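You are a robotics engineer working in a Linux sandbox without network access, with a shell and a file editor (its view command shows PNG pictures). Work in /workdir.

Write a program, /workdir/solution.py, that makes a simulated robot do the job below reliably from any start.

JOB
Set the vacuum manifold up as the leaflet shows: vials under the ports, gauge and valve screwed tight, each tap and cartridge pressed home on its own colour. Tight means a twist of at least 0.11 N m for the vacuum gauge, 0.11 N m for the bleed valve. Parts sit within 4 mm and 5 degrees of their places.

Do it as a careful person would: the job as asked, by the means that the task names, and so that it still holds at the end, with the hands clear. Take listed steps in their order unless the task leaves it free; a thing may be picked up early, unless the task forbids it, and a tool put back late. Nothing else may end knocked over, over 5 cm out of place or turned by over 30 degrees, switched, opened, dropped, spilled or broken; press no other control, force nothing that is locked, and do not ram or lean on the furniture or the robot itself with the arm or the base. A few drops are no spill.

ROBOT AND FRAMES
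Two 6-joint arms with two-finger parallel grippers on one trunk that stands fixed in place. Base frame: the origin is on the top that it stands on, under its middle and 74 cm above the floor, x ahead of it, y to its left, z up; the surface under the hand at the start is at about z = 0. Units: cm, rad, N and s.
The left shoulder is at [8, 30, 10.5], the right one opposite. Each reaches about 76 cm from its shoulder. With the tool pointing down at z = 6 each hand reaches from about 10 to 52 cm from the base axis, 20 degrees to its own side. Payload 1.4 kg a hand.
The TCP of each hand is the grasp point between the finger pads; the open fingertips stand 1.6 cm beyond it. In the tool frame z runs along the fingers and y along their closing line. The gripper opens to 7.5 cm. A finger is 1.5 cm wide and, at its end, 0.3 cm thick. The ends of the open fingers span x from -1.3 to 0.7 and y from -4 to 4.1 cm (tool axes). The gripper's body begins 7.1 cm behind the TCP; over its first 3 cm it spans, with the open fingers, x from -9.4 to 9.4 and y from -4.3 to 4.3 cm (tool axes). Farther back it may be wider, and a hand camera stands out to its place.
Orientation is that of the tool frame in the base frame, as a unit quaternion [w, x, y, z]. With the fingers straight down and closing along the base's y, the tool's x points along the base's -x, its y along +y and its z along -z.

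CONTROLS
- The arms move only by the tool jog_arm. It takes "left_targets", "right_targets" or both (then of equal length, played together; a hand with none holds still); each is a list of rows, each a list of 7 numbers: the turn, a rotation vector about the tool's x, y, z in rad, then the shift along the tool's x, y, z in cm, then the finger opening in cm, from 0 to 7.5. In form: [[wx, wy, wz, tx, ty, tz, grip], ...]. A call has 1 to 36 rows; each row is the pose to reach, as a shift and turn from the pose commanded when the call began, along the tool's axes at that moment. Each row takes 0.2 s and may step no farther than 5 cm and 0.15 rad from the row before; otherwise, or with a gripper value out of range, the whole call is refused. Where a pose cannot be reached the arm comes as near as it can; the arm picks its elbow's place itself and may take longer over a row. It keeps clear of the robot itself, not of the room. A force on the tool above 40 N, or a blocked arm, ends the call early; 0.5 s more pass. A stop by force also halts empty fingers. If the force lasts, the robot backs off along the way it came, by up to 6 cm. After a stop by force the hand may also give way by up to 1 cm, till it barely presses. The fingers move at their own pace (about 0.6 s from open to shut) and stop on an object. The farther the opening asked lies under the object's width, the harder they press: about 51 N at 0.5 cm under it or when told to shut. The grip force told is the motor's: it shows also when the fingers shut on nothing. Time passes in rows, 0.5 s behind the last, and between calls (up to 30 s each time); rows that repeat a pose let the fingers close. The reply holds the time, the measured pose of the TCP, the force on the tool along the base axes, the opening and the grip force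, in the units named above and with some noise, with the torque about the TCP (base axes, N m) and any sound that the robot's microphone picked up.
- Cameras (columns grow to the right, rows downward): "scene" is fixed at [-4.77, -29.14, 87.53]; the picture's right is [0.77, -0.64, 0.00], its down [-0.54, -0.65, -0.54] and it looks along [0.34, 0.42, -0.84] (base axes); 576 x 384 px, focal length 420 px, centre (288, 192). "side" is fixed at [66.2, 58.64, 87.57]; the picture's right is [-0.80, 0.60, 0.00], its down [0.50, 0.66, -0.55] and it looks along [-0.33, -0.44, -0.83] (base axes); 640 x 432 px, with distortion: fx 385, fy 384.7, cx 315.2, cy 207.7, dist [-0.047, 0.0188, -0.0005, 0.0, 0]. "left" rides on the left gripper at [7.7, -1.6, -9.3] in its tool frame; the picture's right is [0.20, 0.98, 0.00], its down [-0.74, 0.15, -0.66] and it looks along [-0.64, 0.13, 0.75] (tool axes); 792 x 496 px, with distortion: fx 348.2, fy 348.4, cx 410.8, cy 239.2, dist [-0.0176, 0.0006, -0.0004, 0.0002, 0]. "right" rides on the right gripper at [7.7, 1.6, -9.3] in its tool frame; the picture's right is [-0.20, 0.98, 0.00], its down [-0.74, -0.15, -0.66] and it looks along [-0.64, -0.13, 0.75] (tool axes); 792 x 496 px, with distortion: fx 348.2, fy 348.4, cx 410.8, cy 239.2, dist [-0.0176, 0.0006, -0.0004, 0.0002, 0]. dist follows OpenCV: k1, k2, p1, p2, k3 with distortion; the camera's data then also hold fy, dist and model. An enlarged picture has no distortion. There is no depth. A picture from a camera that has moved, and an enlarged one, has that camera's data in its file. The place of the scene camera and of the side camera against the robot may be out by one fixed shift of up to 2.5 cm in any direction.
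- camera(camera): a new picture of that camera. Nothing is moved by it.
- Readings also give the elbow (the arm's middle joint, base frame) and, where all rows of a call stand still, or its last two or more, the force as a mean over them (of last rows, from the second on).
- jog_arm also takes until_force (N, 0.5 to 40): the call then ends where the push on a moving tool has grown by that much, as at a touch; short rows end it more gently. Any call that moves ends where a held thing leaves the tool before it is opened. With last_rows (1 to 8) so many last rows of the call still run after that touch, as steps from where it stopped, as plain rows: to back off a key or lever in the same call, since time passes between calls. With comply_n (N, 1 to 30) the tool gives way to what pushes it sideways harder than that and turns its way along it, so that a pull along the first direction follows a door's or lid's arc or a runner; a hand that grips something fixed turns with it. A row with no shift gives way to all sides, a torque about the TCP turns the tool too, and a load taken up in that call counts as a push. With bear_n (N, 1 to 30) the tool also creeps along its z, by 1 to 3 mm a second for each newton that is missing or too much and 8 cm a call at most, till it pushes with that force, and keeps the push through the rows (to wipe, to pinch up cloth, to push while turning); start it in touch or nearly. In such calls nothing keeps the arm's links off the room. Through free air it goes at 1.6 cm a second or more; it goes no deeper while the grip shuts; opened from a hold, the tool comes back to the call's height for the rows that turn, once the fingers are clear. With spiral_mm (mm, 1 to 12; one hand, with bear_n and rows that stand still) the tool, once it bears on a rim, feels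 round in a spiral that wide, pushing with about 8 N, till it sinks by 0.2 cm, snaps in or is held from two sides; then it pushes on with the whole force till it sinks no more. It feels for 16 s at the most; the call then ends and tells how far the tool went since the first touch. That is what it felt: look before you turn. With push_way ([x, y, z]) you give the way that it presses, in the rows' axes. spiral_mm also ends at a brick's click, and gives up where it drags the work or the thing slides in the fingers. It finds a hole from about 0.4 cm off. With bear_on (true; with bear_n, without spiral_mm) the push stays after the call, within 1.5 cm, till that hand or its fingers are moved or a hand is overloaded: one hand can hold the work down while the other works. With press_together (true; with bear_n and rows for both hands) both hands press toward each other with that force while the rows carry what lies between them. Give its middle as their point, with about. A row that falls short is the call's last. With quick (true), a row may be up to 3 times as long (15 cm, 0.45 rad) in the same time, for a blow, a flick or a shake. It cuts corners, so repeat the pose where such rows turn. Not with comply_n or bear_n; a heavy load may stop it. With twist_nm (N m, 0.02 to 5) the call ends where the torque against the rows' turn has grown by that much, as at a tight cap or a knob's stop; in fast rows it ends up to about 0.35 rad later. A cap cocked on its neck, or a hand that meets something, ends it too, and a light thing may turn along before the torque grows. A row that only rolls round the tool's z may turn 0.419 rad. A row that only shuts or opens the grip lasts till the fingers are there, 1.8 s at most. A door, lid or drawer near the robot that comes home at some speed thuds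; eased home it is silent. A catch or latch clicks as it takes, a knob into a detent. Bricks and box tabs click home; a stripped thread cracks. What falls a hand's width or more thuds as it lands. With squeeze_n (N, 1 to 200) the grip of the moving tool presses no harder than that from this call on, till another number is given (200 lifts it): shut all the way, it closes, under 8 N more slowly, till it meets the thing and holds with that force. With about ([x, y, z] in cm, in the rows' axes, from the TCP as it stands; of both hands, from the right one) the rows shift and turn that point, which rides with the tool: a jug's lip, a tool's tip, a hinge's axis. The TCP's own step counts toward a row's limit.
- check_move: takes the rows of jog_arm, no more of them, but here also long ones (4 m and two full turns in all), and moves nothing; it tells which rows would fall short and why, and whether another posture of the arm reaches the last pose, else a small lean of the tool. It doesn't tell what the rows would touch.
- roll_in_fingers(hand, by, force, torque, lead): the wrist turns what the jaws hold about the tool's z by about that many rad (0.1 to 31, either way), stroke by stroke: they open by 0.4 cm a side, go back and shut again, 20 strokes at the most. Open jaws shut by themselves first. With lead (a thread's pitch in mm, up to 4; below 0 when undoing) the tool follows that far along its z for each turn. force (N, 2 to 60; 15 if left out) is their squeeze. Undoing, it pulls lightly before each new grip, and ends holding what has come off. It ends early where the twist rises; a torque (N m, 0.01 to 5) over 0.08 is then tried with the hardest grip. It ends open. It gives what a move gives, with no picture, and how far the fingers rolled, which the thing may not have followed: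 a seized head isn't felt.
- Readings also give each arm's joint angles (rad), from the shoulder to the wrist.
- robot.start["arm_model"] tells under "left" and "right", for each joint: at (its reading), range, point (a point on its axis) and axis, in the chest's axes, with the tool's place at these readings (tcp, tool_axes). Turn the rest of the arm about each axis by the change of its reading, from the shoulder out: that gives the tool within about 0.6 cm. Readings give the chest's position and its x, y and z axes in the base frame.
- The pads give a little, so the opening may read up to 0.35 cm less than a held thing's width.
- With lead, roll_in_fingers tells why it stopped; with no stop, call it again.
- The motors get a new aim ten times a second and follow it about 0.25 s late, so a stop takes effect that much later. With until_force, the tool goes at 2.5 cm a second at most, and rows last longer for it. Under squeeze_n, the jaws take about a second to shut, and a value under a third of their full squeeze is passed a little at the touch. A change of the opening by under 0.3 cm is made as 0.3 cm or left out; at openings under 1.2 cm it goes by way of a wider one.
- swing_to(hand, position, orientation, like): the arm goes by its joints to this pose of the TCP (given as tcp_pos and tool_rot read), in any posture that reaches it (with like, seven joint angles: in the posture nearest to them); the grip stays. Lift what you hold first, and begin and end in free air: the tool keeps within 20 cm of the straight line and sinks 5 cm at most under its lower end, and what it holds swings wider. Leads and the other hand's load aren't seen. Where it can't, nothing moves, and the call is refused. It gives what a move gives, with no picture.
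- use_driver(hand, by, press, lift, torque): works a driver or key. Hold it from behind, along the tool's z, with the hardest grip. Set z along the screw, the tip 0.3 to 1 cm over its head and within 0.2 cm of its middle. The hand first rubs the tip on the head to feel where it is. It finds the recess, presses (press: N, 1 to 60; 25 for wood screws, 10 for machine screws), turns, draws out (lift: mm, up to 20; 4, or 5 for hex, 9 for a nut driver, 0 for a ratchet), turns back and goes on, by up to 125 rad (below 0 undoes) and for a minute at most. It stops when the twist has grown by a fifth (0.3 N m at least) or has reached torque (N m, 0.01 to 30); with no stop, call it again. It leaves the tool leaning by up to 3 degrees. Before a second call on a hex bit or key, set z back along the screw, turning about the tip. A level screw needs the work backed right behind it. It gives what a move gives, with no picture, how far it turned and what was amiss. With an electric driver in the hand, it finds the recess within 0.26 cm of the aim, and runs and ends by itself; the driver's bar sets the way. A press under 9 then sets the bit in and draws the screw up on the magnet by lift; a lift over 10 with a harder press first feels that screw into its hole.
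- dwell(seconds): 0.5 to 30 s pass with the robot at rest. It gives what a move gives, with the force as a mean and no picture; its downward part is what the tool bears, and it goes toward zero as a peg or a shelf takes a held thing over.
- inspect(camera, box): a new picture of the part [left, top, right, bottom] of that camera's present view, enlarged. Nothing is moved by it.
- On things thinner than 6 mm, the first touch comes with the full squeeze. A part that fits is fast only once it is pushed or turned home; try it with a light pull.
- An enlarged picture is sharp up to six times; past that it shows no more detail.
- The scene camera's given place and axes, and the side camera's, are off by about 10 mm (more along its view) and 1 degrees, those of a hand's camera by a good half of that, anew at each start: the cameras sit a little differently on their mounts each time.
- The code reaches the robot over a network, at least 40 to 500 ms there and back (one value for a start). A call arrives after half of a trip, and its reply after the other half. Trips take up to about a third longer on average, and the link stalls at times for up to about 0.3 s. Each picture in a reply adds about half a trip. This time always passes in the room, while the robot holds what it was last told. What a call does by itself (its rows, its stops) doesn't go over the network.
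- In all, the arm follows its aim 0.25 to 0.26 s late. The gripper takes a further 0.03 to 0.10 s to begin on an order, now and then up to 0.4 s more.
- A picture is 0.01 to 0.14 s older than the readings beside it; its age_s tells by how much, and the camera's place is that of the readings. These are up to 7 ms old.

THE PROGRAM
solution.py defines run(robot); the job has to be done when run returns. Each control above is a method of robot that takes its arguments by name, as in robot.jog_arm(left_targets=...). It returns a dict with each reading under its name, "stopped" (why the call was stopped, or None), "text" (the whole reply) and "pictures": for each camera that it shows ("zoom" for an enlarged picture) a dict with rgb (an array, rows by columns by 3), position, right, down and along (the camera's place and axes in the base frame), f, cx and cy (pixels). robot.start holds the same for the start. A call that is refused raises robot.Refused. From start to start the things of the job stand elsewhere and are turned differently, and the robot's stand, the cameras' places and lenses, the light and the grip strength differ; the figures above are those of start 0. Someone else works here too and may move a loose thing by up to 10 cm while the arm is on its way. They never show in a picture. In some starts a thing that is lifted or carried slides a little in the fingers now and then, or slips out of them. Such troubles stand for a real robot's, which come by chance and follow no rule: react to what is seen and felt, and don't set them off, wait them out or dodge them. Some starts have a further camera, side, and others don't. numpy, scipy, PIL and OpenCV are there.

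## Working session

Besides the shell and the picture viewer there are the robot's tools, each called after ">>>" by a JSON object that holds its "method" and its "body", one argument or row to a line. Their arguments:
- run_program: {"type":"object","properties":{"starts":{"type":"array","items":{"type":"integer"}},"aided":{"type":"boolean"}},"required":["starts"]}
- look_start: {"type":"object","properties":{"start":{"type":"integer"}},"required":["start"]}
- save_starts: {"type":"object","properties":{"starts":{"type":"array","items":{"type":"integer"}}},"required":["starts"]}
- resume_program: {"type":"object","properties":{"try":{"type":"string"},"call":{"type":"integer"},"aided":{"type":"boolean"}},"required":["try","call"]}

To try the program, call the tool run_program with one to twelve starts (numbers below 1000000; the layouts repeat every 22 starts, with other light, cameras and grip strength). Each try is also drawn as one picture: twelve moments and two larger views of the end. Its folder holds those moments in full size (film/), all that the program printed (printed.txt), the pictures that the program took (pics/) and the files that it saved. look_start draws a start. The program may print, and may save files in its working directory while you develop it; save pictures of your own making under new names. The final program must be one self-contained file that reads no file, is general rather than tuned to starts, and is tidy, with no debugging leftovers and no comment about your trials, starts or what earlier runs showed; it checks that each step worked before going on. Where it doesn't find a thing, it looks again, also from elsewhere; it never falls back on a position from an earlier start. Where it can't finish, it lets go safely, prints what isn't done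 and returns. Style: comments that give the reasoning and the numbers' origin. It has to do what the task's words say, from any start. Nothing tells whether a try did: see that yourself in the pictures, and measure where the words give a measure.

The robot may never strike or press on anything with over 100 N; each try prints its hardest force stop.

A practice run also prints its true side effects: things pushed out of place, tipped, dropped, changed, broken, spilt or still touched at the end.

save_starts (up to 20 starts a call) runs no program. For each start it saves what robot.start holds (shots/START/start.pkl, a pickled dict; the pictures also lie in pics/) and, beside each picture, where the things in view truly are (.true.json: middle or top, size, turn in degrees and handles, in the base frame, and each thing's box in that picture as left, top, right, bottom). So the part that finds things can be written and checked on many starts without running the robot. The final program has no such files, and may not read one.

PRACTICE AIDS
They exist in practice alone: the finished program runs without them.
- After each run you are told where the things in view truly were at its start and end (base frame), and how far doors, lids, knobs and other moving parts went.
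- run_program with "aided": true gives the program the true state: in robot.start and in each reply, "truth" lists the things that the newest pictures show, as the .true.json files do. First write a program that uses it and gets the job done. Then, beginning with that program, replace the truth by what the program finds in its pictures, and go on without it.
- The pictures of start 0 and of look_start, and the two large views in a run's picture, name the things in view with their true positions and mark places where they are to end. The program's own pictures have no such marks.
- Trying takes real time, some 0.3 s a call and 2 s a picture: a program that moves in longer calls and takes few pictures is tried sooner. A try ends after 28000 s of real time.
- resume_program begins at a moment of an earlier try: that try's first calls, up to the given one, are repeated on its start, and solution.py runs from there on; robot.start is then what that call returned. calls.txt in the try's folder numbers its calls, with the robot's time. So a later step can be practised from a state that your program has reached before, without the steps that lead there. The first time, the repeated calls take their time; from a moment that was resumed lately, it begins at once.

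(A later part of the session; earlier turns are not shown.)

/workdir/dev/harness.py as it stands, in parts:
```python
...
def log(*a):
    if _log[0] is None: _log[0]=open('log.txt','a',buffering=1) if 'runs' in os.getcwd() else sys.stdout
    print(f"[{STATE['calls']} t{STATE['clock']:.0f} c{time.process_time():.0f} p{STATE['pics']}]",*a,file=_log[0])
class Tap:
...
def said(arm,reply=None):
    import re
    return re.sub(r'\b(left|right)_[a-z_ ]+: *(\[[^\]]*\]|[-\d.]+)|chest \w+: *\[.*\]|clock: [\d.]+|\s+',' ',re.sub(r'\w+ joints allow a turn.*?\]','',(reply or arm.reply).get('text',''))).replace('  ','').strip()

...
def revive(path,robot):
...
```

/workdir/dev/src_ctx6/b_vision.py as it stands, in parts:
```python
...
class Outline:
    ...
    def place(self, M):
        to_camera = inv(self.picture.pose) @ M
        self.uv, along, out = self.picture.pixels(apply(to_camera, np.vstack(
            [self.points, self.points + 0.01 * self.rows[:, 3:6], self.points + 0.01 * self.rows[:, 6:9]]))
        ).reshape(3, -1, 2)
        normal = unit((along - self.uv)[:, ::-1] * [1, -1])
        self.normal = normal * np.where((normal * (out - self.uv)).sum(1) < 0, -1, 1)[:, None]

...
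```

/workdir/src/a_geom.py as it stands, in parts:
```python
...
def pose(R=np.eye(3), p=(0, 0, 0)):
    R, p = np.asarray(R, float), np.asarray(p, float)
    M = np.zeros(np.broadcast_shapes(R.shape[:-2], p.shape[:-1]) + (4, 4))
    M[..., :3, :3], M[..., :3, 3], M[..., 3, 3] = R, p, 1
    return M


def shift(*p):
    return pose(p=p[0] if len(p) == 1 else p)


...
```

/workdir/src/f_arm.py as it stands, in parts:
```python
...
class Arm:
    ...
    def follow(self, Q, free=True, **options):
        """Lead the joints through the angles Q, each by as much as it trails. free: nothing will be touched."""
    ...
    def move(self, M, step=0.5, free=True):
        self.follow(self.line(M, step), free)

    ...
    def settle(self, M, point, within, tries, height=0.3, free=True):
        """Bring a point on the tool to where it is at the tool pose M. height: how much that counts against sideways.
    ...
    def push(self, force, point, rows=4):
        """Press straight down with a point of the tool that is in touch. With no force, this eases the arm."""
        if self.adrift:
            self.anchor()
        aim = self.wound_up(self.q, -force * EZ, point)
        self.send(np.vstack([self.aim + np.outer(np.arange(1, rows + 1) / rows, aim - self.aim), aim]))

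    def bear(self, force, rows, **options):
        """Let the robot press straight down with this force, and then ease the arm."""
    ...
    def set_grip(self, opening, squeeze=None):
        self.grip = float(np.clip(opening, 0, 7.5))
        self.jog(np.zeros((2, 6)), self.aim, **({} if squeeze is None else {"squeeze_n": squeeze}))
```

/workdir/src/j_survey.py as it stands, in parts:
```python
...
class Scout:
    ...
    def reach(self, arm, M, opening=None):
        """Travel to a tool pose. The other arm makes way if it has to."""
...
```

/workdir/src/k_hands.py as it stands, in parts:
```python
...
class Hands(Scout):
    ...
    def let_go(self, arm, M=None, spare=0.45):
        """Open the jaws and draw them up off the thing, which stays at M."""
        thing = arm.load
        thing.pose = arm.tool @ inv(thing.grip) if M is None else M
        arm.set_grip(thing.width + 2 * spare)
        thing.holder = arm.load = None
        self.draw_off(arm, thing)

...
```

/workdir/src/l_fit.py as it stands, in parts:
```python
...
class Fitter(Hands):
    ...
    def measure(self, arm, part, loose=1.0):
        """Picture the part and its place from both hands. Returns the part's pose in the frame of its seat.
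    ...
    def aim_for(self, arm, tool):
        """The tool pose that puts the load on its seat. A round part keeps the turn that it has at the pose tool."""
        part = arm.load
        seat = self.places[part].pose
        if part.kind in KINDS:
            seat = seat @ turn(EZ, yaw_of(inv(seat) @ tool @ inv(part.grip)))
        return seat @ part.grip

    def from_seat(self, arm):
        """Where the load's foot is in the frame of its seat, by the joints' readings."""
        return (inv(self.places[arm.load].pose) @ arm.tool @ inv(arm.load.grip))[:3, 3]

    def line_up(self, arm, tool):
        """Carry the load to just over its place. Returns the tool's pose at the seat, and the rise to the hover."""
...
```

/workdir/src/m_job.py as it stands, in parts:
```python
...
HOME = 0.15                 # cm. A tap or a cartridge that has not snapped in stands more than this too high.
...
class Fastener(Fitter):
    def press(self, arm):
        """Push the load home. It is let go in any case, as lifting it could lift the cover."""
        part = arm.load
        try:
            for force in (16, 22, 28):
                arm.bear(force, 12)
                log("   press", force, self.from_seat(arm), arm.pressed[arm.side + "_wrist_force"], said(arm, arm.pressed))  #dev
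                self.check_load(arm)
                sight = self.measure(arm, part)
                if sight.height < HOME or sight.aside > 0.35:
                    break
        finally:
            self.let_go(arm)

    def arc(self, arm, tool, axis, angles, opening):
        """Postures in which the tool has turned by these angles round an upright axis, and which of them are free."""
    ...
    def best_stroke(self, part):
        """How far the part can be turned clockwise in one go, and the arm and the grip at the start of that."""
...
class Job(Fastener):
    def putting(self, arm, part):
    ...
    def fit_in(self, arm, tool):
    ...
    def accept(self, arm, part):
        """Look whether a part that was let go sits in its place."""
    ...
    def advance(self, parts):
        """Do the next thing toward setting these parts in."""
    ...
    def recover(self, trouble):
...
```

```bash
cd /workdir/src; cat g_plan.py e_world.py
```

```text
from f_arm import *  #dev


# ======================================================================================
# Ways through the air
# ======================================================================================

AIR, HEADROOM = 1.5, 9.5        # gap kept on the way; height kept, so that a vial that was moved is still cleared
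RANDOM = np.random.default_rng(0)


def carried(arm):
    if arm.load is None:
        return None
    return np.c_[apply(inv(arm.load.grip), arm.load.balls[:, :3]), arm.load.balls[:, 3]]


def distances(side, Q):
    """Way (cm) of the hand's outer points from each posture to the next."""
    P = apply(forward(side, Q), [[0, 0, 4], [10, 0, -11], [-9, 0, -8]])
    return norm(np.diff(P, axis=0), axis=2).max(1)


def between(side, a, b, step=1.5):
    rough = a + np.outer(np.linspace(0, 1, 9), b - a)
    return a + np.outer(np.linspace(0, 1, int(8 * distances(side, rough).max() / step) + 2), b - a)


def freedom(world, arm, Q, opening):
    gap, low = world.room(arm, Q, opening, AIR, load=carried(arm))
    return np.stack([gap, np.minimum(low, HEADROOM)], 1)


def route(world, arm, start, goal, opening):
    """Postures from start to goal that keep clear. Near its ends a way may be as tight as these are.
    Where the straight way is blocked, two random trees grow from the ends till they meet."""
    ends = freedom(world, arm, np.array([start, goal]), opening)
    at_ends = forward(arm.side, np.array([start, goal]))[:, :3, 3]
    size = np.array([1.5, 1.5, 1.2, 0.8, 0.8, 0.6])         # how much each joint moves the hand

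    def advance(a, b, margin):
        """The way from a to b, and how many of its postures are clear."""
        Q = between(arm.side, a, b)
        tools = forward(arm.side, Q)
        away = norm(tools[:, None, :3, 3] - at_ends, axis=2)
        need = (ends - [0.05, 0.3] + np.maximum(away - 2, 0)[..., None] * [0.08, 0.25] * margin).min(1)
        clear = (freedom(world, arm, Q, opening) >= np.minimum(need, margin * np.array([AIR, HEADROOM])) - 0.01).all(1)
        again, reach = inverse(arm.side, tools)     # the robot is told poses, so each must give its posture back
        clear &= (np.abs(again - Q).max(1) < 0.01) & (reach > -0.03)
        return Q, np.argmin(np.r_[True, clear[1:], False])

    def linked(a, b, margin):
        Q, count = advance(a, b, margin)
        return count == len(Q)

    if linked(start, goal, 1):
        return between(arm.side, start, goal)
    trees = [[[start]], [[goal]]]       # each node is kept as the whole way to it
    for n in range(500):
        margin = 1 if n < 120 else 0.5
        near, far = trees[n % 2], trees[1 - n % 2]
        # Most free ways have the arm raised.
        aim = start + RANDOM.uniform() * (goal - start) + RANDOM.normal([0, -0.4, -0.1, -0.1, 0, 0], 0.25 + n / 600)
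        way = min(near, key=lambda way: norm((way[-1] - aim) * size)) if n % 3 else near[RANDOM.integers(len(near))]
        Q, count = advance(way[-1], np.clip(aim, Q_LOW + 0.05, Q_HIGH - 0.05), margin)
        if count < 3:
            continue
        near.append(way + [Q[min(count, 14) - 1]])
        back = min(far, key=lambda way: norm((way[-1] - near[-1][-1]) * size))
        if linked(near[-1][-1], back[-1], margin):
            stops = (near[-1] + back[::-1])[::1 - 2 * (n % 2)]
            way = [0]
            while way[-1] < len(stops) - 1:         # skip the stops that are not needed
                way.append(next((k for k in range(len(stops) - 1, way[-1] + 1, -1)
                                 if linked(stops[way[-1]], stops[k], margin)), way[-1] + 1))
            return np.vstack([between(arm.side, stops[i], stops[j]) for i, j in zip(way, way[1:])])
    raise NoWay(f"no free way for the {arm.side} arm")


def column(world, arm, M, opening, way=EZ):
    """Postures from the tool pose M straight up (or along way), till the hand is in free air or can go no farther."""
    Q, reach = arm.model.solve(shift(np.outer(np.arange(0, 16, 0.7), way)) @ M)
    gap, low = freedom(world, arm, Q, opening).T
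    worse = (reach < min(0.03, reach[0] - 0.001)) | (gap < min(gap[0] - 0.15, 0.3))
    done = (gap >= AIR) & (low >= HEADROOM)
    return Q[:min(np.argmax(np.r_[worse, True]), np.argmax(np.r_[done, True]) + 1)]


def paced(side, Q, speed):
    """The rows (0.2 s each) that run through Q at speed cm a row, with a soft start and end."""
    way = np.r_[0, np.cumsum(np.maximum(distances(side, Q), 22 * np.abs(np.diff(Q, axis=0)).max(1)))]
    marks = [0.0]
    while marks[-1] < way[-1]:
        marks.append(marks[-1] + min(speed, 0.7 + 0.6 * marks[-1], 0.5 + 0.35 * (way[-1] - marks[-1])))
    return np.stack([np.interp(marks[1:] or [0], way, q) for q in Q.T], 1)


def travel(world, arm, M, opening=None, way=EZ):
    """Rise, cross over and come down (against way) to the tool pose M. An empty hand sets its opening aloft."""
    opening = opening if arm.load is None else None
    widest = max(arm.opening, opening or 0)
    up, down = column(world, arm, arm.tool, arm.opening), column(world, arm, M, opening or arm.opening, way)[::-1]
    across = route(world, arm, up[-1], down[0], widest)
    if opening is not None and abs(opening - arm.grip) > 0.25:
        if len(up) > 1:
            arm.follow(paced(arm.side, up, 3))
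        up, arm.grip = up[-1:], float(opening)
    arm.follow(paced(arm.side, np.vstack([up, across, down]), 3.6))


def glide(world, arm, M, speed=2.0):
    """Go straight to a tool pose near by if that way is no tighter than its ends, else travel there."""
    Q = arm.line(M, 0.7)
    gap, low = freedom(world, arm, np.vstack([arm.q, Q]), arm.grip).T
    if gap.min() < min(gap[0], gap[-1], 0.6) - 0.1 or low.min() < min(low[0], low[-1]) - 0.3 or len(Q) > 30 \
            or np.abs(np.diff(np.vstack([arm.q, Q]), axis=0)).max() > 0.25:
        return travel(world, arm, M)
    arm.follow(paced(arm.side, np.vstack([arm.q, Q]), speed))


# ======================================================================================
# Grips. A grip is the tool's pose in the thing's frame. Round parts take it from any side.
# ======================================================================================

# For each kind: the radius where it is held, heights for grips from the side and from the top, the squeeze (N).
# The deeper grips from the top are there because an upright hand reaches only 15 to 17 cm high.
HOLDS = {"tap": (0.56, [2.8, 3.05, 3.25], [2.9, 1.9], 45), "cartridge": (0.8, [2.8, 3.8, 4.8, 5.8], [], 45),
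         "vial": (0.8, [4.0, 5.5, 6.8], [6.7, 5.9], 18), "valve": (1.32, [2.35], [2.1, 1.0], 45),
         "gauge": (2.085, [2.4], [2.1, 1.0], 45), "rack": (None, [], [7.2, 5.9], 50), "cover": (None, [], [4.5], 50)}
# Where else a part can be taken to get it out of a corner: waists (radius, height), and its length.
MAKESHIFTS = {"tap": ([(0.18, 0.05)], 3.58), "cartridge": ([(0.2, 0.05), (0.8, 1.7), (0.8, 6.4)], None),
              "vial": ([(0.8, 1.2), (0.8, 2.5)], None), "valve": ([(0.75, 0.75)], 3.17), "gauge": ([(0.75, 0.75)], 3.3)}
PAD_END = np.array([[0.74, 1.15], [0.6, TIP], [-0.3, TIP], [-0.54, 1.07], [-1.35, 0.1]])      # x, z


def leaning_grip(slant, flip, height, pad):
    """The tool leans by slant from the part's axis toward its x. pad: the pads' point (x, z) on that axis."""
    sin, cos = np.sin(slant), np.cos(slant)
    return frame([-sin, 0, -cos], flip * np.array([-cos, 0, sin]), [0, 0, height]) @ shift(-pad[0], 0, -pad[1])


class Grips:
    """Some grips, each with its pose, the width between the jaws, its cost and how far it leans from the axis."""

    def __init__(self, rows, is_round):
        self.poses, self.widths, self.costs, self.slants = (np.array(v) for v in zip(*rows))
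        self.turns = turn(EZ, np.arange(24 if is_round else 1) * PI / 12)


def side_grip(slant, flip, height, past):
    """A grip from the side in which the fingers reach past the part's axis by just so much."""
    inward, pad = np.array([flip * np.cos(slant), np.sin(slant)]), np.array([0.1, 0.9])
    return leaning_grip(slant, flip, height, pad + ((PAD_END @ inward).max() - past - pad @ inward) * inward)


def grips_for(kind):
    radius, sides, tops, _ = HOLDS[kind]
    rows = []
    for flip in (1, -1):
        if radius is None:
            half, y = (2.02, 1.28) if kind == "rack" else (2.48, 1.8)
            rows += [(flat(0, y, k * PI / 2) @ leaning_grip(slant, flip, h, (0, 0.3)),
                      2 * half + 0.25 if k % 2 else 1.1, slant + 1.5 * (k % 2), slant)
                     for k in range(4) for slant in np.radians([0, 10, 20, 30, 40]) for h in tops]
            continue
        for slant in np.radians([0, 10, 20, 30]):
            # A deep grip that leans meets the axis farther up the pads, at the part's top.
            rows += [(leaning_grip(slant, flip, tops[0], (0.1 - 0.35 * depth, 0.65 - depth)), 2 * radius, 0.2 * depth, slant)
                     for depth in tops[0] - np.array(tops)] if tops else []
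        deepest = min(radius - 0.17, 1.0)       # the bench under a lying part stops the fingers
        for slant in np.radians([42, 48, 56, 65, 77, 90, 105, 120, 135]):
            rows += [(side_grip(slant, flip, h, past), 2 * radius, 0.5 / past - 0.3, slant)
                     for past in (deepest, deepest - 0.15 * (1 + (radius > 1))) for h in sides]
        waists, length = MAKESHIFTS[kind]
        rows += [(side_grip(slant, flip, h, deepest), 2 * r, 2, slant) for r, h in waists for slant in np.radians([60, 90, 120])]
        if length:      # from end to end
            rows += [(shift(0, 0, length / 2) @ turn(EX, PI / 2) @ side_grip(PI / 2, flip, 0, deepest), length, 2, PI / 2)]
        if kind in BOSSES:      # for one that stands on its head
            rows += [(leaning_grip(slant, flip, 2.2, (0.1, 0.75)), 2 * radius, 2, slant) for slant in np.radians([128, 135, 142])]
    return Grips(rows, radius is not None)


GRIPS = {kind: grips_for(kind) for kind in HOLDS}


def present_grip(thing):
    """The grip that a thing is held in, turned about its axis so that it compares with those of GRIPS."""
    M, is_round = thing.grip, thing.kind not in ("rack", "cover")
    M = turn(EZ, np.arctan2(M[0, 1], M[1, 1]) * is_round) @ M
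    return Grips([(M, thing.width, 0, angle_between(M[:3, 2], -EZ))], is_round)


class Options:
    """For each grip of a thing at M: the cost of its best side, the tool's pose and the opening for it, and the grip.

    The arm must reach there and lift higher. A hand that takes the thing has the thing in its way too.
    askew: let the open hand stand turned and shifted against a light part, which the jaws square up as they shut.
    """

    def __init__(self, world, arm, thing, M, taking, lift, wanted=True, extra=None, askew=False):
        held = thing.holder is arm and not taking
        grips = present_grip(thing) if held else GRIPS[thing.kind]
        count = len(grips.poses)
        self.cost, self.opening = np.full(count, np.inf), np.zeros(count)
        self.tool, self.grip = np.zeros((2, count, 4, 4))
        style, side = (k.ravel() for k in np.meshgrid(np.flatnonzero(np.ones(count) * wanted), np.arange(len(grips.turns))))
        level = np.arctan2(M[2, 1], M[2, 0]) if len(grips.turns) > 1 else 0     # a lying part's side that is up
        local = turn(EZ, level) @ grips.turns[side] @ grips.poses[style]
        tools = M @ local
        lean = np.abs(tools[:, 2, 1])       # of the closing line: jaws that lean press a lying part aside
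        keep = np.flatnonzero((tools[:, 2, 2] < (-0.6 if askew else 0.05)) & (lean < 0.45))
        draw = np.random.default_rng(0)     # the same tries each time, so that what was planned is found again
        keep = draw.choice(keep, 2500) if askew and len(keep) else keep
        style, local, tools, cost = style[keep], local[keep], tools[keep], 4 * lean[keep]
        if askew:
            yaw, aside = draw.uniform(-0.55, 0.55, (2, len(keep)))
            about = shift(tools[:, :3, 3])
            tools = shift(aside[:, None] * tools[:, :3, 1] * [1, 1, 0]) @ about @ turn(EZ, yaw) @ inv(about) @ tools
            cost += 1 + 3 * np.abs(yaw) + 2 * np.abs(aside)
        keep = inverse(arm.side, tools)[1] > -0.1
        style, local, tools, cost = style[keep], local[keep], tools[keep], cost[keep]
        if not len(style):
            return
        Q, reach = arm.model.solve(tools, 2)
        reach = np.minimum(reach, arm.model.solve(shift(0, 0, lift) @ tools, 1)[1] + 0.03)
        # A grip that is only planned has to leave some margin, as the real one will be a little off it.
        cost += np.where(reach > (0.03 if held else 0.07), 0.12 / np.clip(reach, 0.04, 0.4), np.inf)
        cost += 0 if extra is None else extra(tools, Q)
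        for hand, tried in thing.failed:        # what has gone wrong once is not tried in just the same way
            cost += 2 * (hand == arm.side) * (norm(to_twist(inv(tried) @ tools) * [8, 8, 8, 1, 1, 1], axis=1) < 2.5)
        width, gap, opening = grips.widths[style], np.full(len(style), -1.0), np.zeros(len(style))
        own = thing.shape.placed(M) if taking else []
        for w in np.unique(width):
            k = np.flatnonzero(np.isfinite(cost) & (width == w))
            balls = hand_balls(arm.side, round(w, 1))
            k = k[(apply(tools[k], balls[:, :3])[..., 2] - balls[:, 3]).min(1) > 0.05]
            if taking and len(k):       # the shut jaws must bear on nothing but the part's waist
                k = k[room_between(thing.shape.solids, apply(local[k], balls[:, :3]), balls[:, 3], 0.1) > -0.1]
            for spare in (0.25, 0.4, 0.6, 0.9, 1.4)[:4 + askew] if taking else (0.45,):
                if not len(k):
                    break
                outer, low = world.room(arm, Q[k], w + 2 * spare, 0.8, [thing, *world.arms.values()])
                balls = hand_balls(arm.side, round(w + 2 * spare, 1))
                inner = room_between(own, apply(tools[k], balls[:, :3]), balls[:, 3], 0.8)
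                now = np.minimum(inner, outer)
                better = (now > gap[k]) & (low > 0.06)
                gap[k[better]], opening[k[better]] = now[better], w + 2 * spare
                k = k[(outer > np.maximum(inner, 0.1)) & (low > 0.06)]      # these may gain by a wider opening
        cost += np.where(gap > (-0.05 if held else 0.06), 0.4 / (np.maximum(gap, 0) + 0.04), np.inf)
        for k in np.argsort(-cost):
            n = style[k]
            self.cost[n], self.tool[n], self.opening[n], self.grip[n] = cost[k], tools[k], opening[k], local[k]
from d_calib import *  #dev


# ======================================================================================
# The things on the bench, the hand as a cloud of balls, and the room between them
# ======================================================================================

class Thing:
    """Something on the bench. pose is None while it is not known where it is."""

    def __init__(self, name, shape, kind=None, colour=None):
        self.name, self.shape, self.kind, self.colour = name, shape, kind or name, colour
        self.holder = self.grip = None      # the arm that has it, and the tool's pose in the thing's frame
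        self.width = 0.0                    # between the jaws that hold it
        self.misses = 0                     # tries to set it in, since it was taken up
        self.pose = self.mark = None
        self.failed = []                    # hands and tool poses with which a try went wrong
        self.score = 0.0                    # the share of its edges that showed when it was found

    @property
    def pose(self):
        return self._pose

    @pose.setter
    def pose(self, M):
        self._pose, self.solids = None, []
        if M is not None:
            self._pose = trued(M)
            self.solids, self.last_seen = self.shape.placed(self._pose), M[:3, 3]

    def balls(self):
        """Balls (x, y, z, radius) that fill its solids, or for a plate line its rim."""
        out = []
        for s in self.shape.solids:
            a, b, h = s.half
            if not s.is_round:
                r = min(h, 0.5)
                P = rectangle(span(max(a - r, 0)), span(max(b - r, 0)), r - h, int(a * 2) + 1, int(b * 2) + 1, corner=-0.2)
            elif h < 0.6 * a:
                r = max(h, 0.2)
                P = circle(0, 0, 0, max(a - r, 0), 10)
            else:
                r, P = a, line([0, 0, min(a / 2 - h, -0.01)], [0, 0, max(h - a / 2, 0.01)], int(2 * h / a))
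            out.append(np.c_[apply(s.M, P[:, :3]), np.full(len(P), r)])
        return np.vstack(out)


# A finger's outline, measured in the hand's own pictures: z, its edge toward -x, and its thickness there.
# The other edge is straight, at x = 0.74, and the pad is flat.
FINGER = np.array([[-6.7, -9.4, 2.4], [-5.5, -9.4, 2.4], [-3.7, -5.0, 1.6], [-1.5, -2.8, 0.7], [0.1, -1.35, 0.42],
                   [1.07, -0.54, 0.27], [TIP, -0.3, 0.25]])
FINGER_BACK = 0.74


def finger_balls():
    """One finger, with its pad in the plane y = 0."""
    out, z = [], TIP - 0.125
    while z > -6:
        edge, thick = (np.interp(z, FINGER[:, 0], FINGER[:, k]) for k in (1, 2))
        r = thick / 2
        count = 2 + int((FINGER_BACK - edge - thick) / max(thick, 0.4))
        out += [(x, r, z, r) for x in np.linspace(edge + r, FINGER_BACK - r, count)]
        if r > 0.25:        # the balls round the edges off: put the edges back
            out += [(edge + 0.1, 0.1, z, 0.1), (FINGER_BACK - 0.1, thick - 0.1, z, 0.1), (FINGER_BACK - 0.1, 0.1, z, 0.1)]
        z -= 0.3 + 0.3 * thick
    return np.array(out)


FINGER_BALLS = finger_balls()


@functools.lru_cache(maxsize=64)
def hand_balls(side, opening):
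    """Fingers, rail, motor and camera. What is far from the fingertips is made fatter, as it errs more."""
    y = -2.0 * SIDES[side]
    rail = [(x, v, -7.9, 1.5) for x in np.linspace(-8.5, -0.3, 6) for v in np.linspace(-3.2, 3.2, 5)]
    motor = [(-4.4, 0, z, 3.6) for z in (-11.5, -14, -16.6)] + [(-8.3, v, -10, 1.8) for v in (-1.5, 1.5)]
    camera = [(x, y + v, z, 1.6) for x, z in ((8.6, -10.5), (9.7, -11.5), (8.6, -12.2)) for v in (-1.1, 1.1)]
    stalk = [(x, y * x / 9, -12, 2.0) for x in (0.5, 3, 5.5)]
    fingers = [(FINGER_BALLS + [0, opening / 2, 0, 0]) * [1, s, 1, 1] for s in (-1, 1)]
    balls = np.vstack([*fingers, rail, motor, camera, stalk])
    balls[:, 3] += 0.03 * np.maximum(-1.5 - balls[:, 2], 0)
    return balls


@functools.lru_cache(maxsize=64)
def hand_solids(opening):
    """What of the hand hides things from a camera."""
    out = [box((-9.6, 0.8), span(4), (-9, -6.7)), cone(-20, -9, 3.2, x=-4.4)]
    for z0, z1 in ((0.5, TIP), (-0.3, 0.5), (-1.5, -0.3), (-2.6, -1.5), (-3.8, -2.6), (-6.7, -3.8)):
        edge, thick = (np.interp(z0, FINGER[:, 0], FINGER[:, k]) for k in (1, 2))
        out += [box((edge, FINGER_BACK), span(thick / 2, s * (opening + thick) / 2), (z0, z1)) for s in (-1, 1)]
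    return out


def room_between(solids, P, radii, cap):
    """The least gap, up to cap, between the solids and each set of balls (P: sets x balls x 3)."""
    least = np.full(P.shape[:2], float(cap)).ravel()
    points, reach = P.reshape(-1, 3), np.tile(radii, len(P))
    low, high = (points - reach[:, None] - cap).T.copy(), (points + reach[:, None] + cap).T.copy()
    first, last = low.min(1, initial=np.inf), high.max(1, initial=-np.inf)
    for s in solids:
        a, b = s.centre - s.extent, s.centre + s.extent
        if (a < last).all() and (b > first).all():
            near = np.flatnonzero((low[2] < b[2]) & (low[1] < b[1]) & (high[1] > a[1]))
            near = near[(low[0, near] < b[0]) & (high[0, near] > a[0]) & (high[2, near] > a[2])]
            if len(near):
                least[near] = np.minimum(least[near], s.gap(points[near]) - reach[near])
    return least.reshape(P.shape[:2]).min(1)


LINK_RADIUS = 4.6


def furniture():
    """The arms' feet and plates, and the scene camera's stand, as the side camera shows them."""
    out = [cone(0, 7, 6.5), rod(np.array([0, 0, 5.0]), np.array([-6, -6, 60]), 5)]
    for s in SIDES.values():
        out += [box((1, 10.8), span(10.5, 30 * s), (0, 1)), cone(0, 14, 5.2, x=6, y=30 * s)]
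    return out


class World:
    def __init__(self):
        self.things, self.arms, self.fixed = {}, {}, furniture()

    def add(self, thing):
        self.things[thing.name] = thing
        return thing

    def solids(self, but=()):
        return [s for t in self.things.values() if t not in but and t.holder is None for s in t.solids]

    def opaque(self, but=()):
        return [s for t in self.things.values() if t not in but and t.holder is None
                and t.kind not in ("tank", "vial", "unseen") for s in t.solids]

    def screens(self, picture, but=()):
        """All that can hide a thing in this picture."""
        return picture.robot + self.opaque(but)

    def room(self, arm, Q, opening, cap=1.0, but=(), load=None):
        """The least gap round the arm in each of the postures Q, and the height of the hand's lowest point.
        but: things that do not count; an arm among them counts as parked. load: balls that it carries (tool frame)."""
        F = arm.model.frames(Q)
        balls = hand_balls(arm.side, round(float(opening), 1))
        balls = balls if load is None else np.vstack([balls, load])
        P = apply(F[-1], balls[:, :3])
        shoulder, elbow, wrist, hand = (F[k][:, None, :3, 3] for k in (1, 2, 3, 4))
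        t = np.linspace(0, 1, 7)[:, None]
        links = np.concatenate([shoulder + t[3:] * (elbow - shoulder), elbow + t[1:] * (wrist - elbow), hand], 1)
        others = [s for other in self.arms.values() if other is not arm
                  for q in ([other.parked] if other in but else [other.q, *other.planned]) for s in other.berth(q)]
        gap = room_between(self.fixed + others + self.solids(but), np.concatenate([P, links], 1),
                           np.r_[balls[:, 3], np.full(links.shape[1], LINK_RADIUS)], cap)
        # The hand, and above all its camera, can also meet its own arm.
        big = (balls[:, 3] > 1) & (balls[:, 3] < 3)
        for a, b, size in ((shoulder, elbow, LINK_RADIUS), (elbow, wrist, LINK_RADIUS - 1)):
            along = np.clip(((P[:, big] - a) * (b - a)).sum(2) / ((b - a) ** 2).sum(2), 0, 1)
            own = norm(P[:, big] - a - along[..., None] * (b - a), axis=2) - balls[big, 3] - size
            gap = np.minimum(gap, np.where(own.min(1) < 0, own.min(1), cap))
        return gap, (P[..., 2] - balls[:, 3] - 0.2 * (balls[:, 3] > 1)).min(1)
```

```bash
cd /workdir; cat dev/harness.py dev/sol_job.py dev/r2.py dev/fake.py; cat src/c_shapes.py
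```

```text
import sys,os,time,pickle,glob,traceback
sys.path[:0]=['/workdir/src','/workdir/dev']
import numpy as np,cv2
np.set_printoptions(precision=2,suppress=True,linewidth=190)
import b_vision
_log=[None]; STATE=dict(clock=0,calls=0,pics=0)
def log(*a):
    if _log[0] is None: _log[0]=open('log.txt','a',buffering=1) if 'runs' in os.getcwd() else sys.stdout
    print(f"[{STATE['calls']} t{STATE['clock']:.0f} c{time.process_time():.0f} p{STATE['pics']}]",*a,file=_log[0])
class Tap:
    def __init__(s,r): s.r=r; s.start=r.start; s.Refused=r.Refused; s.rec=[]
    def __getattr__(s,n):
        def call(**k):
            STATE['calls']+=1; o=getattr(s.r,n)(**k); STATE['clock']=o.get('clock',STATE['clock'])
            if o.get('text') and any(w in o['text'] for w in('leant','sound','heard','click','thud','crack','short by')): log('SAID',said(None,o))
            for p in o.get('pictures',{}).values(): STATE['pics']+=1; p['id']=(os.getcwd(),STATE['pics'])
            if 'runs' in os.getcwd():
                with open('rec.pkl','ab') as f: pickle.dump((STATE['calls'],n,k,{a:b for a,b in o.items() if a not in('pictures','truth')},STATE.get('tag'),{x:a.aim for x,a in STATE.get('arms',{}).items()}),f)
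            if o.get('stopped'): log('STOPPED',n,o['stopped'])
            if 'truth' in o: STATE['truth']=o['truth']
            return o
        return call
_init=b_vision.Picture.__init__
def init(s,data,*a): _init(s,data,*a); s.id=data.get('id')
b_vision.Picture.__init__=init
def getstate(s):
    d=dict(s.__dict__)
    if d.get('id'): d.pop('rgb',None)
    for k in('evidence','depth'): d.pop(k,None)
    return d
def getattr_(s,n):
    if n=='rgb':
        f=sorted((x for x in glob.glob(f'{s.id[0]}/pics/*.png') if not x.split('/')[-1].startswith('000')),key=lambda x:int(x.split('/')[-1].split('_')[0])); s.rgb=cv2.imread(f[s.id[1]-1])[...,::-1].copy(); return s.rgb
    raise AttributeError(n)
b_vision.Picture.__getstate__=getstate; b_vision.Picture.__getattr__=getattr_
class P(pickle.Pickler):
    def persistent_id(s,o):
        if isinstance(o,Tap): return 'robot'
        if isinstance(o,b_vision.Shape): return 'shape'
def save(job,name):
    with open(name+'.pkl','wb') as f: P(f).dump(job)
def restore(path,robot=None,shape=None):
    class U(pickle.Unpickler):
        def persistent_load(s,i): return robot if i=='robot' else None
    job=U(open(path,'rb')).load()
    import c_shapes as C
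    for t in job.world.things.values():
        f=getattr(C,t.kind+'_shape',None)
        if f: t.shape=f(C.COLOURS[t.colour]) if t.colour else f(); t.pose=t.pose; t.__dict__.pop('balls',None)
    return job

def trace(tag,picture,*items):
    if 'runs' in os.getcwd():
        with open('trace.pkl','ab') as f: pickle.dump((STATE['calls'],tag,picture.__getstate__()|dict(robot=None),[(t.name,M) for t,M in items]),f)
def truth(name):
    for t in STATE.get('truth',()):
        if all(w in t.get('name','') for w in name.split() if not w.isdigit()): yield {k:v for k,v in t.items() if k not in('box','size','handles')}
def tw(v): return np.r_[np.degrees(v[:3]).round(1),v[3:].round(2)]
def said(arm,reply=None):
    import re
    return re.sub(r'\b(left|right)_[a-z_ ]+: *(\[[^\]]*\]|[-\d.]+)|chest \w+: *\[.*\]|clock: [\d.]+|\s+',' ',re.sub(r'\w+ joints allow a turn.*?\]','',(reply or arm.reply).get('text',''))).replace('  ','').strip()

def records(run):
    with open(f'/workdir/runs/{run}/rec.pkl','rb') as f:
        while True:
            try: yield pickle.load(f)
            except EOFError: return

def revive(path,robot):
    import m_job as J
    S=restore(path,robot); old=S.arms
    S.world.arms=S.arms={side:J.Arm(robot,a.model) for side,a in old.items()}
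    for side,a in S.arms.items():
        o=old[side]; a.grip,a.load,a.way,a.q=o.grip,o.load,o.way,a.read-J.PLAY*o.way
        if hasattr(o,'lag'): a.lag,a.lag_doubt,a.aim,a.adrift=o.lag,o.lag_doubt,o.aim,o.adrift
        else: a.aim,a.adrift=o.aim,o.adrift
        if a.load is not None: a.load.holder=a
        a.parked=getattr(o,'parked',a.parked)
    for t in S.world.things.values(): t.misses=getattr(t,'misses',0)
    STATE['pics']=len(robot.start.get('pictures',{})); S.make_places(); STATE['calls']=int(path.split('/s')[-1][:-4])
    return S
import sys; sys.path[:0]=['/workdir/dev']
from harness import *
from m_job import *
def run(robot):
    S=Job(Tap(robot))
    try:
        S.look_round()
        log('missing',[t.name for t in S.world.things.values() if t.pose is None])
        save(S,'survey')
        S.build()
    except Exception: log(traceback.format_exc())
# offline smoke test of the job: stored survey + a fake robot; pictures tell nothing
from fake import *
from sv import *
from m_job import *
import m_job
m_job.save=lambda *a:0
class F2(Fake):
    def inspect(s,camera,box):
        r=s.camera(camera); return dict(pictures=dict(zoom=r['pictures'][camera]))
    def jog_arm(s,**k):
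        r=Fake.jog_arm(s,**k); side='left' if 'left_targets' in k else 'right'
        if r[side+'_opening']==0: r[side+'_opening']=s.now[side+'_opening']=s.job.now.width
        return r
    def roll_in_fingers(s,**k): return dict(s.now)
def make(n,old=None):
    old=old or restore(f'/tmp/found{n}.pkl'); F=F2(n); S=Job(Tap(F)); F.job=S; S.survey=S.eyes.survey=old.survey; S.calibrating=False
    for s,a in S.arms.items(): a.model=old.survey.arms[s]; a.anchor(old.arms[s].q)
    for k,t in old.world.things.items(): S.world.things[k].pose=t.pose
    S.unseen.pose=None; S.walls.pose=S.holders.pose
    S.sought=lambda thing,M,*a:Fit(M,np.eye(6)*1e4,100,.9)
    S.arms["right"].parked[0] = np.interp(S.walls.pose[1, 3], [-35, -27, -10], [-1, -0.6, 0])
    grasp=S.grasp
    def t2(arm,thing,*c): S.now=thing; return grasp(arm,thing,*c)
    S.grasp=t2
    def s2(p):
        angle,arm,grip=S.best_stroke(p); log('   strokes',arm.side,round(angle,2),np.degrees(angle_between(grip[:3,2],-EZ)).round())
        tools=shift(p.pose[:3,3])@turn(EZ,[0,-angle/2,-angle])@grip; S.reach(arm,shift(0,0,2.5)@tools[0],6); S.watch(arm,p,tools); p.pose=S.places[p].pose
    S.screw=s2
    for a in S.arms.values():
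        a.push=lambda *a:0
        def bear(*x,a=a): a.move(shift(0,0,-S.from_seat(a)[2])@a.tool); a.pressed=a.reply
        a.bear=bear
    S.seek_manifold=lambda:0
    def seek(p): raise Trouble('not found')
    S.seek=seek
    return S
if __name__=='__main__':
    for n in map(int,sys.argv[1:]): make(n).build()
from harness import *
from j_survey import *
import f_arm
class Fake:
    """kinematics only; pictures are the start's"""
    class Refused(Exception): pass
    def __init__(s,n):
        s.start=pickle.load(open(f'/workdir/shots/{n}/start.pkl','rb')); s.now={k:v for k,v in s.start.items() if k!='pictures'}; s.now['stopped']=None; s.now['text']=''; s.M={}; s.rows=0
    def put(s,side,M):
        s.M[side]=M; q,room=inverse(side,M); assert room>-.12,(q,room); old=joints_of(side,s.now[side+'_joint angles']); q=np.clip(np.clip(old,q-LAG[:,0],q+LAG[:,0]),Q_LOW,Q_HIGH); s.now[side+'_joint angles']=reading_of(side,q); return dict(s.now)
    def swing_to(s,hand,position,orientation,like): return s.put(hand,pose(Rotation.from_quat(np.roll(orientation,-1)).as_matrix(),position))
    def jog_arm(s,**k):
        side='left' if 'left_targets' in k else 'right'; R=np.array(k[side+'_targets']); s.rows+=len(R); s.now['clock']+=.2*len(R)+.5; s.now[side+'_opening']=R[-1,6]; M=s.M[side]; return [s.put(side,M@from_twist(r[:6])) for r in R[-4:]][-1]
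    def camera(s,camera):
        C=forward(camera,joints_of(camera,s.now[camera+'_joint angles']))@MOUNTS[camera]; return dict(pictures={camera:dict(s.start['pictures'][camera],position=C[:3,3],right=C[:3,0],down=C[:3,1],along=C[:3,2])})
from b_vision import *  #dev


# ======================================================================================
# The things of the kit. Sizes are measured in calibrated hand pictures, to about 0.03 cm.
# Each frame has z = 0 at the thing's foot and z up as it is to stand in the end.
# ======================================================================================

def span(half, middle=0.0):
    return middle - half, middle + half


def turned_edges(eye, profile, looks, step):
    """The outline of a turned part. profile: (radius, z) from foot to top; looks: one for each stretch."""
    rows, profile = [], np.array(profile, float)
    normals = unit(np.diff(profile, axis=0)[:, ::-1] * [1, -1])
    for k, look in enumerate(looks):
        (r0, z0), (r1, z1) = profile[k:k + 2]
        if z1 - z0 > 0.25:
            rows.append(flanks(eye, z0, z1, r0, r1, max(3, round((z1 - z0) / step)), look))
        if k and normals[k - 1, 0] * normals[k, 1] - normals[k - 1, 1] * normals[k, 0] > 0.2:
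            # A rim is an outline where one of its two faces is turned to the eye and the other is not.
            rim = circle(0, 0, z0, r0, max(12, round(2 * PI * r0 / step)), look)
            faces = [rim[:, 6:9] * n[0] + EZ * n[1] for n in normals[k - 1:k + 1]]
            a, b = ((f * unit(eye - rim[:, :3])).sum(1) for f in faces)
            rim[:, 6:9] = unit(faces[0] + faces[1])
            rows.append(rim[a * b < 0])
    return np.vstack(rows)


def turned(profile, looks, marks=(), extra=(), step=0.2, faint=1.0):
    """A round part. marks: (z, radius, look above it) of lines painted round it."""
    solids = [cone(z0, z1, r0, r1) for (r0, z0), (r1, z1) in zip(profile, profile[1:]) if z1 > z0]
    rings = [circle(0, 0, z, r, 24, look) for z, r, look in marks]
    for ring in rings:
        ring[:, 6:9] = -EZ
    return Shape(solids, [*rings, *extra], lambda eye: turned_edges(eye, profile, looks, step), faint)


def box_outline(eye, x, y, z, n, look=ANY):
    """Those edges of a box where a face that is turned to the eye meets one that is not."""
    rows, ends = [], np.array([x, y, z], float)
    for k in range(3):
        i, j = (k + 1) % 3, (k + 2) % 3
        for s, t in ((0, 0), (0, 1), (1, 0), (1, 1)):
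            if ((eye[i] > ends[i, s]) == s) != ((eye[j] > ends[j, t]) == t):
                a, out = np.zeros((2, 3)), np.zeros(3)
                a[:, k], a[:, i], a[:, j], out[[i, j]] = ends[k] + [0.08, -0.08], ends[i, s], ends[j, t], [s - .5, t - .5]
                rows.append(line(*a, n, out, look))
    return np.vstack([NO_EDGES, *rows])


def tap_shape(colour):
    """The lever points along x."""
    body = turned([(0, 0), (0.17, 0), (0.19, 0.78), (0.55, 0.78), (0.6, 0.86), (0.6, 2.42), (0.54, 2.42), (0.54, 3.58),
                   (0, 3.58)], [colour] * 8, step=0.15)
    lever = (0.55, 1.28), span(0.18), (1.07, 2.2)
    return Shape(body.solids + [box(*lever)], [], lambda eye: np.vstack([body.curved(eye), box_outline(eye, *lever, 6)]))


def cartridge_shape(colour):
    profile = [(0, 0), (0.18, 0), (0.21, 0.75), (0.455, 0.75), (0.8, 1.07), (0.8, 3.79), (0.8, 7.22), (1.045, 7.22),
               (1.045, 7.4), (0, 7.4)]
    return turned(profile, [ANY] * 5 + [colour] * 4, [(3.79, 0.8, colour)])


def vial_shape():
    """Glass, with a white band under its mouth."""
    dim = DARK + 0.2 * GLASS
    return turned([(0, 0), (0.6, 0), (0.8, 0.27), (0.8, 5.4), (0.8, 6.63), (0.8, 7.5), (0, 7.5)],
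                  [dim, dim, dim, ANY, dim, dim], [(5.4, 0.8, -dim), (6.63, 0.8, dim)], step=0.15, faint=0.6)


def valve_shape():
    return turned([(0, 0), (0.42, 0), (0.42, 0.6), (0.78, 0.6), (0.78, 1.5), (1.32, 1.5), (1.32, 3.17), (0, 3.17)],
                  [BRASS] * 7, extra=[circle(0, 0, 3.17, 0.27, 12, DARK)])


def gauge_shape():
    profile = [(0, 0), (0.425, 0), (0.425, 0.6), (0.8, 0.6), (0.8, 1.5), (1.6, 1.5), (2.085, 1.67), (2.085, 3.15),
               (1.96, 3.3), (0, 3.3)]
    return turned(profile, [BRASS] * 4 + [DARK] * 5, extra=[circle(0, 0, 3.3, 1.87, 40, LIGHT)], step=0.25)


def handle(x, y, z):
    """The flat grip of the rack or the cover: its solid and its edges."""
    posts = [line([a, b, z[0] + 0.3], [a, b, z[1] - 0.3], 4, unit([a, b - np.mean(y), 0])) for a in x for b in y]
    return box(x, y, z), np.vstack([rectangle(x, y, z[1], 8, 2), *posts])


PORTS = [np.array([3.8 * k, -2.42]) for k in range(-2, 3)]     # in the cover, and the holes under them in the rack
SCREWED_IN = 0.44       # of a thread of 0.6 cm, when it is tight
BOSSES = {"gauge": np.array([-7.2, 3.18]), "valve": np.array([7.2, 3.18])}
COVER_UNDER, COVER_TOP, PORT_TOP, BOSS_TOP = 2.0, 3.2, 4.05, 4.1
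RACK_FLOOR, VIAL_SEAT, RACK_TOP = 0.25, 0.43, 4.6


def cover_shape():
    x, y = span(11.22), span(5.72)
    grip, edges = handle(span(2.48), span(0.55, 1.8), (COVER_TOP, 6.15))
    solids = [box(x, y, (COVER_UNDER, COVER_TOP)), grip]
    edges = [edges, rectangle(x, y, COVER_TOP, 26, 13), rectangle(x, y, COVER_UNDER, 16, 8)]
    for port, colour in zip(PORTS, COLOURS.values()):
        solids.append(cone(COVER_TOP, PORT_TOP, 0.7, x=port[0], y=port[1]))
        edges += [circle(*port, COVER_TOP, 1.36, 28, colour), circle(*port, PORT_TOP, 0.17, 8, DARK),
                  circle(*port, PORT_TOP, 0.71, 12, LIGHT)]
    for boss in BOSSES.values():
        solids.append(cone(COVER_TOP, BOSS_TOP, 1, x=boss[0], y=boss[1]))
        edges += [circle(*boss, BOSS_TOP, 0.99, 20), circle(*boss, COVER_TOP, 0.99, 20, BRASS),
                  circle(*boss, BOSS_TOP, 0.575, 12, DARK)]
    return Shape(solids, edges)


def rack_shape():
    x, y = span(10.36), span(4.87)
    grip, edges = handle(span(2.02), span(0.55, 1.28), (RACK_TOP, 8.77))
    edges = [edges, rectangle(x, y, RACK_TOP, 26, 13), rectangle(x, y, 1.25, 12, 6, LIGHT),
             rectangle(x, y, RACK_FLOOR, 12, 6, LIGHT)] + [circle(*hole, RACK_TOP, 0.82, 20, DARK) for hole in PORTS]
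    return Shape([box(x, y, (z - 0.2, z)) for z in (RACK_TOP, 1.25, RACK_FLOOR)] + [grip], edges)


TANK_HALF, TANK_TOP, TANK_WALL, TANK_FLOOR = (11.22, 5.72), 10.0, 0.7, 0.7


def tank_shape(glass=True):
    """The hose barb points along x and the label is on the side toward -y. These two alone tell its ends apart."""
    a, b = TANK_HALF
    to_barb = frame(EX, EZ, [a, 2.5, 2.9])
    barb = [(0, 0), (0.78, 0), (0.78, 0.5), (0.4, 0.5), (0.4, 2.6), (0, 2.6)]

    def outline(eye):
        # Of the glass only the outline is sure: within it all is a little darker and greener.
        rows, look = [], DARK + 0.3 * GLASS
        for k, (half, other) in enumerate(((a, b), (b, a))):
            for s in (-1, 1):
                out, along = s * np.eye(3)[k], np.eye(3)[1 - k] * (other - 1)
                for z, up in ((TANK_TOP - 0.1, 1), (0.05, -1)):
                    if (eye @ out > half) != ((eye[2] - z) * up > 0):
                        middle = out * (half - 0.05) + z * EZ
                        rows.append(line(middle - along, middle + along, 60 if k else 30, out + up * EZ, look))
        for s, t in ((1, 1), (1, -1), (-1, 1), (-1, -1)):
            sides = flanks(eye, 0.7, TANK_TOP - 0.7, 0.6, 0.6, 24, look, s * (a - 0.6), t * (b - 0.6))
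            rows.append(sides[(sides[:, 6] * s > 0) & (sides[:, 7] * t > 0)])
        hose = turned_edges(apply(inv(to_barb), eye), barb, [ANY] * 5, 0.25)
        return np.vstack(rows * glass + [moved_edges(to_barb, hose)])

    label = moved_edges(frame(-EY, EX, [0, -b, 1.97]), rectangle(span(5.52), span(0.72), 0, 24, 5, corner=0.1))
    walls = [box(span(TANK_WALL / 2, s * (a - TANK_WALL / 2)), span(b), (0, TANK_TOP)) for s in (-1, 1)]
    walls += [box(span(a), span(TANK_WALL / 2, s * (b - TANK_WALL / 2)), (0, TANK_TOP)) for s in (-1, 1)]
    return Shape(walls + [cone(0, 2.6, 0.78).moved(to_barb)], [label], outline, faint=0.35, clear=True)


def leaflet_shape():
    """A card of 42 x 30 cm on a stand. It faces along -x and leans back by 30 degrees."""
    card = turn(EY, 0.52) @ frame(-EX, -EY)
    solids = [box(span(21.2), (0, 30.4), (-0.5, 0)).moved(card), box((6, 20), span(21.2), (0, 9))]
    return Shape(solids, [moved_edges(card, rectangle(span(21.18), (0.2, 30.4), 0, 40, 30, LIGHT))], clear=True)


# The grey holder blocks are screwed to the bench: x, y, half length, height, holes' pitch, radius and number.
HOLDERS = [(0, 0, 11.01, 3.0, 4.2, 0.805, 5), (9, 0, 11.01, 3.0, 4.2, 0.765, 5),
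           (-9, 0, 11.01, 1.5, 4.2, 0.165, 5), (6.5, 27.02, 7.01, 1.5, 8.0, 0.5, 2)]
HOLDER_HOLES = np.array([[x, y + pitch * (k - (n - 1) / 2), height, r]
                         for x, y, _, height, pitch, r, n in HOLDERS for k in range(n)])


def holders_shape():
    solids, edges = [], [circle(*hole, 20 if hole[3] > 0.4 else 8, DARK) for hole in HOLDER_HOLES]
    for x, y, half, height, *_ in HOLDERS:
        solids.append(box(span(2.01, x), span(half, y), (0, height)))
        edges += [rectangle(span(2.01, x), span(half, y), height, 4, 14),
                  rectangle(span(2.01, x), span(half, y), 0, 3, 8, DARK)]
    return Shape(solids, edges)


def walls_shape():
    """The bench stands in a corner of the room. In the holders' frame, as they are screwed to the bench."""
    return Shape([box((-70, 60), (-45, -35.3), (0, 120)), box((34, 50), (-45, 120), (0, 120))])


def unseen_shape():
    """Till all is found, the hands keep off all that may be there: the tank is 10 cm high, the leaflet 26."""
    return Shape([box((12, 90), (-90, 90), (0, 12)), box((53, 90), (-90, 90), (0, 28))])


# The hand, in the tool's frame. Its tips touch the bench 1.27 cm beyond the TCP that is read.
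TIP = 1.27


def fingers_shape(opening):
    """The fingers' outline as the hand's own camera sees it when they are open."""
    edges = []
    for s in (-1, 1):
        pad = np.array([[-0.54, 0, 1.07], [-1.31, -0.02, 0.12], [-2.46, 0.04, -1.13], [-3.66, 0.12, -2.53],
                        [-4.86, 0.23, -3.63]])
        back = np.array([[0.74, 0.24, 0.97], [0.74, 0.47, -0.33], [0.74, 0.69, -1.53], [0.74, 1.665, -3.83],
                         [0.74, 2.42, -5.63]])
        end = np.array([[0.44, 0, TIP], [-0.16, 0, TIP], [0.64, 0.08, TIP], [0.64, 0.2, TIP]])
        pad, back, end = ((P + [0, opening / 2, 0]) * [1, s, 1] for P in (pad, back, end))
        edges += [line(a, b, 7, -s * EY, DARK) for a, b in zip(pad, pad[1:])]
        edges += [line(a, b, 7, s * EY, DARK) for a, b in zip(back, back[1:])]
        edges += [line(*end[:2], 5, -s * EY, DARK), line(*end[2:], 6, EZ, DARK)]
    return Shape([], edges)
```

```bash
cd /workdir; cat > solution.py <<'EOF'
import sys; sys.path[:0]=['/workdir/dev']
from harness import *
from m_job import *
def run(robot):
    S=revive('/workdir/runs/010_start4/s502.pkl',Tap(robot))
    def normal(part,n=5):
        trouble=None
        for _ in range(n):
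            if part in S.built: return
            try:
                if trouble: S.recover(trouble)
                trouble=None; S.advance([part])
            except (Trouble,robot.Refused) as e: log('TROUBLE',e); trouble=e
    def spiral(part,off,force):
        S.advance([part]); arm=part.holder; place=S.places[part]
        tool=S.putting(arm,part).tool[0]
        tool,hover=S.line_up(arm,tool); tool=S.aim_for(arm,tool); foot=inv(part.grip)[:3,3]
        aim=shift(off,0,0)@tool
        arm.settle(hover@aim,foot,.08,4,.15)
        arm.move(shift(0,0,place.depth+.1)@aim,.35,False)
        S.measure(arm,part,.5)
        arm.bear(force,4,spiral_mm=5)
        log('SPIRAL',S.from_seat(arm),arm.pressed[arm.side+'_wrist_force'],said(arm,arm.pressed))
        sight=S.measure(arm,part)
        if sight.height<place.inside:
            if sight.height>HOME: S.press(arm)
            else: S.let_go(arm)
            S.accept(arm,part)
        else:
            S.fit_in(arm,tool)
    def safe(f,*a):
        try: f(*a)
        except Exception:
            log(traceback.format_exc())
            try:
                for arm in S.arms.values():
                    if arm.load is not None: S.let_go(arm)
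            except Exception: log(traceback.format_exc())
    def strip(part):
        angle,arm,grip=S.best_stroke(part); axis=np.r_[S.places[part].pose[:2,3],part.pose[2,3]]; tool=shift(axis)@grip; opening=part.width+1.8
        S.reach(arm,shift(0,0,2.5)@tool,opening); S.measure(arm,part); axis=np.r_[S.places[part].pose[:2,3],part.pose[2,3]]; tool=shift(axis)@grip
        arm.move(tool,.45)
        for squeeze in (0,30,45,60):
            angles=np.linspace(0,-min(angle,1.0),10)
            arm.settle(tool,PAD,.15,3)
            if squeeze: arm.set_grip(0,squeeze)
            T=[]
            for piece in np.array_split(S.arc(arm,tool,axis,angles,opening)[0],3):
                arm.follow(piece,False); T.append(arm.torque[2])
            log('STRIP',squeeze,np.array(T),arm.force,said(arm))
            arm.push(0,PAD,2); arm.set_grip(opening); S.measure(arm,part)
            arm.follow(S.arc(arm,tool,axis,angles[::-1],opening)[0])
    safe(normal,S.fittings[1])
    safe(normal,S.taps[2]); safe(normal,S.cartridges[2])
    safe(spiral,S.taps[3],.33,16); safe(spiral,S.cartridges[3],-.33,16)
    if S.fittings[1] in S.built: safe(strip,S.fittings[1])
EOF
grep -n "fittings\|self.taps" src/j_survey.py | head
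```

```text
27:        self.fittings = [add(Thing("gauge", gauge_shape())), add(Thing("valve", valve_shape()))]
28:        self.taps, self.cartridges = ([add(Thing(f"{name} {kind}", shape(colour), kind, name)) for name, colour in COLOURS.items()]
30:        self.parts = self.vials + self.fittings + self.taps + self.cartridges
```

>>> {"method": "resume_program", "body": {
  "try": "010_start4",
  "call": 502
}}

```text
start 4: the program ran to its end; ended at 1469 s after 397 calls; force stops 0; side effects: none; picture: runs/013_start4/film.png
truly, at the start (base frame, cm): manifold tank middle [31.0, 18.7, 5.0], turned -90.0 degrees; manifold tube rack middle [46.4, 55.4, 4.4], turned -85.0 degrees; manifold cover middle [23.0, 53.0, 3.1], turned 29.0 degrees; collection vial middle [13.3, 9.2, 3.8], turned -49.0 degrees; collection vial middle [54.4, 6.1, 3.8], turned 44.0 degrees; collection vial middle [20.9, -10.8, 3.8], turned -143.0 degrees; collection vial middle [41.5, 11.0, 3.8], turned 47.0 degrees; collection vial middle [17.4, -6.9, 3.8], turned -87.0 degrees; red manifold tap middle [56.1, -18.0, 0.5], turned -17.0 degrees; red cartridge middle [36.2, 0.8, 0.9], turned -85.0 degrees; yellow manifold tap middle [42.7, 23.8, 0.5], turned 1.0 degrees; yellow cartridge middle [34.7, -24.9, 0.9], turned 124.0 degrees; green manifold tap middle [8.7, -15.7, 0.5], turned 162.0 degrees; green cartridge middle [53.5, 17.3, 0.9], turned -12.0 degrees; blue manifold tap middle [21.2, 20.0, 0.5], turned 95.0 degrees; blue cartridge middle [26.3, -10.2, 0.9], turned -93.0 degrees
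truly, at the end (base frame, cm): manifold tank middle [31.1, 19.0, 5.0], turned -90.0 degrees; manifold tube rack middle [31.2, 20.1, 5.1], turned -90.0 degrees; manifold cover middle [31.3, 20.4, 11.1], turned -90.0 degrees; collection vial middle [28.8, 12.5, 4.9], turned -38.0 degrees; collection vial middle [28.7, 16.3, 4.9], turned 96.0 degrees; red manifold tap middle [56.1, -18.0, 0.5], turned -17.0 degrees; red cartridge middle [36.2, 0.8, 0.9], turned -85.0 degrees; yellow manifold tap middle [42.7, 23.8, 0.5], turned 1.0 degrees; yellow cartridge middle [34.7, -24.9, 0.9], turned 124.0 degrees; green manifold tap middle [29.1, 20.6, 13.3], turned 122.0 degrees; green cartridge middle [11.8, 48.3, 0.9], turned -1.0 degrees; blue manifold tap middle [21.2, 20.0, 0.5], turned 95.0 degrees; blue cartridge middle [26.3, -9.0, 0.9], turned -96.0 degrees; purple manifold tap middle [22.2, -1.1, 0.5], turned 137.0 degrees; purple cartridge middle [44.3, 5.7, 0.9], turned -11.0 degrees; vacuum gauge middle [18.6, 28.1, 1.7], turned -163.0 degrees
```

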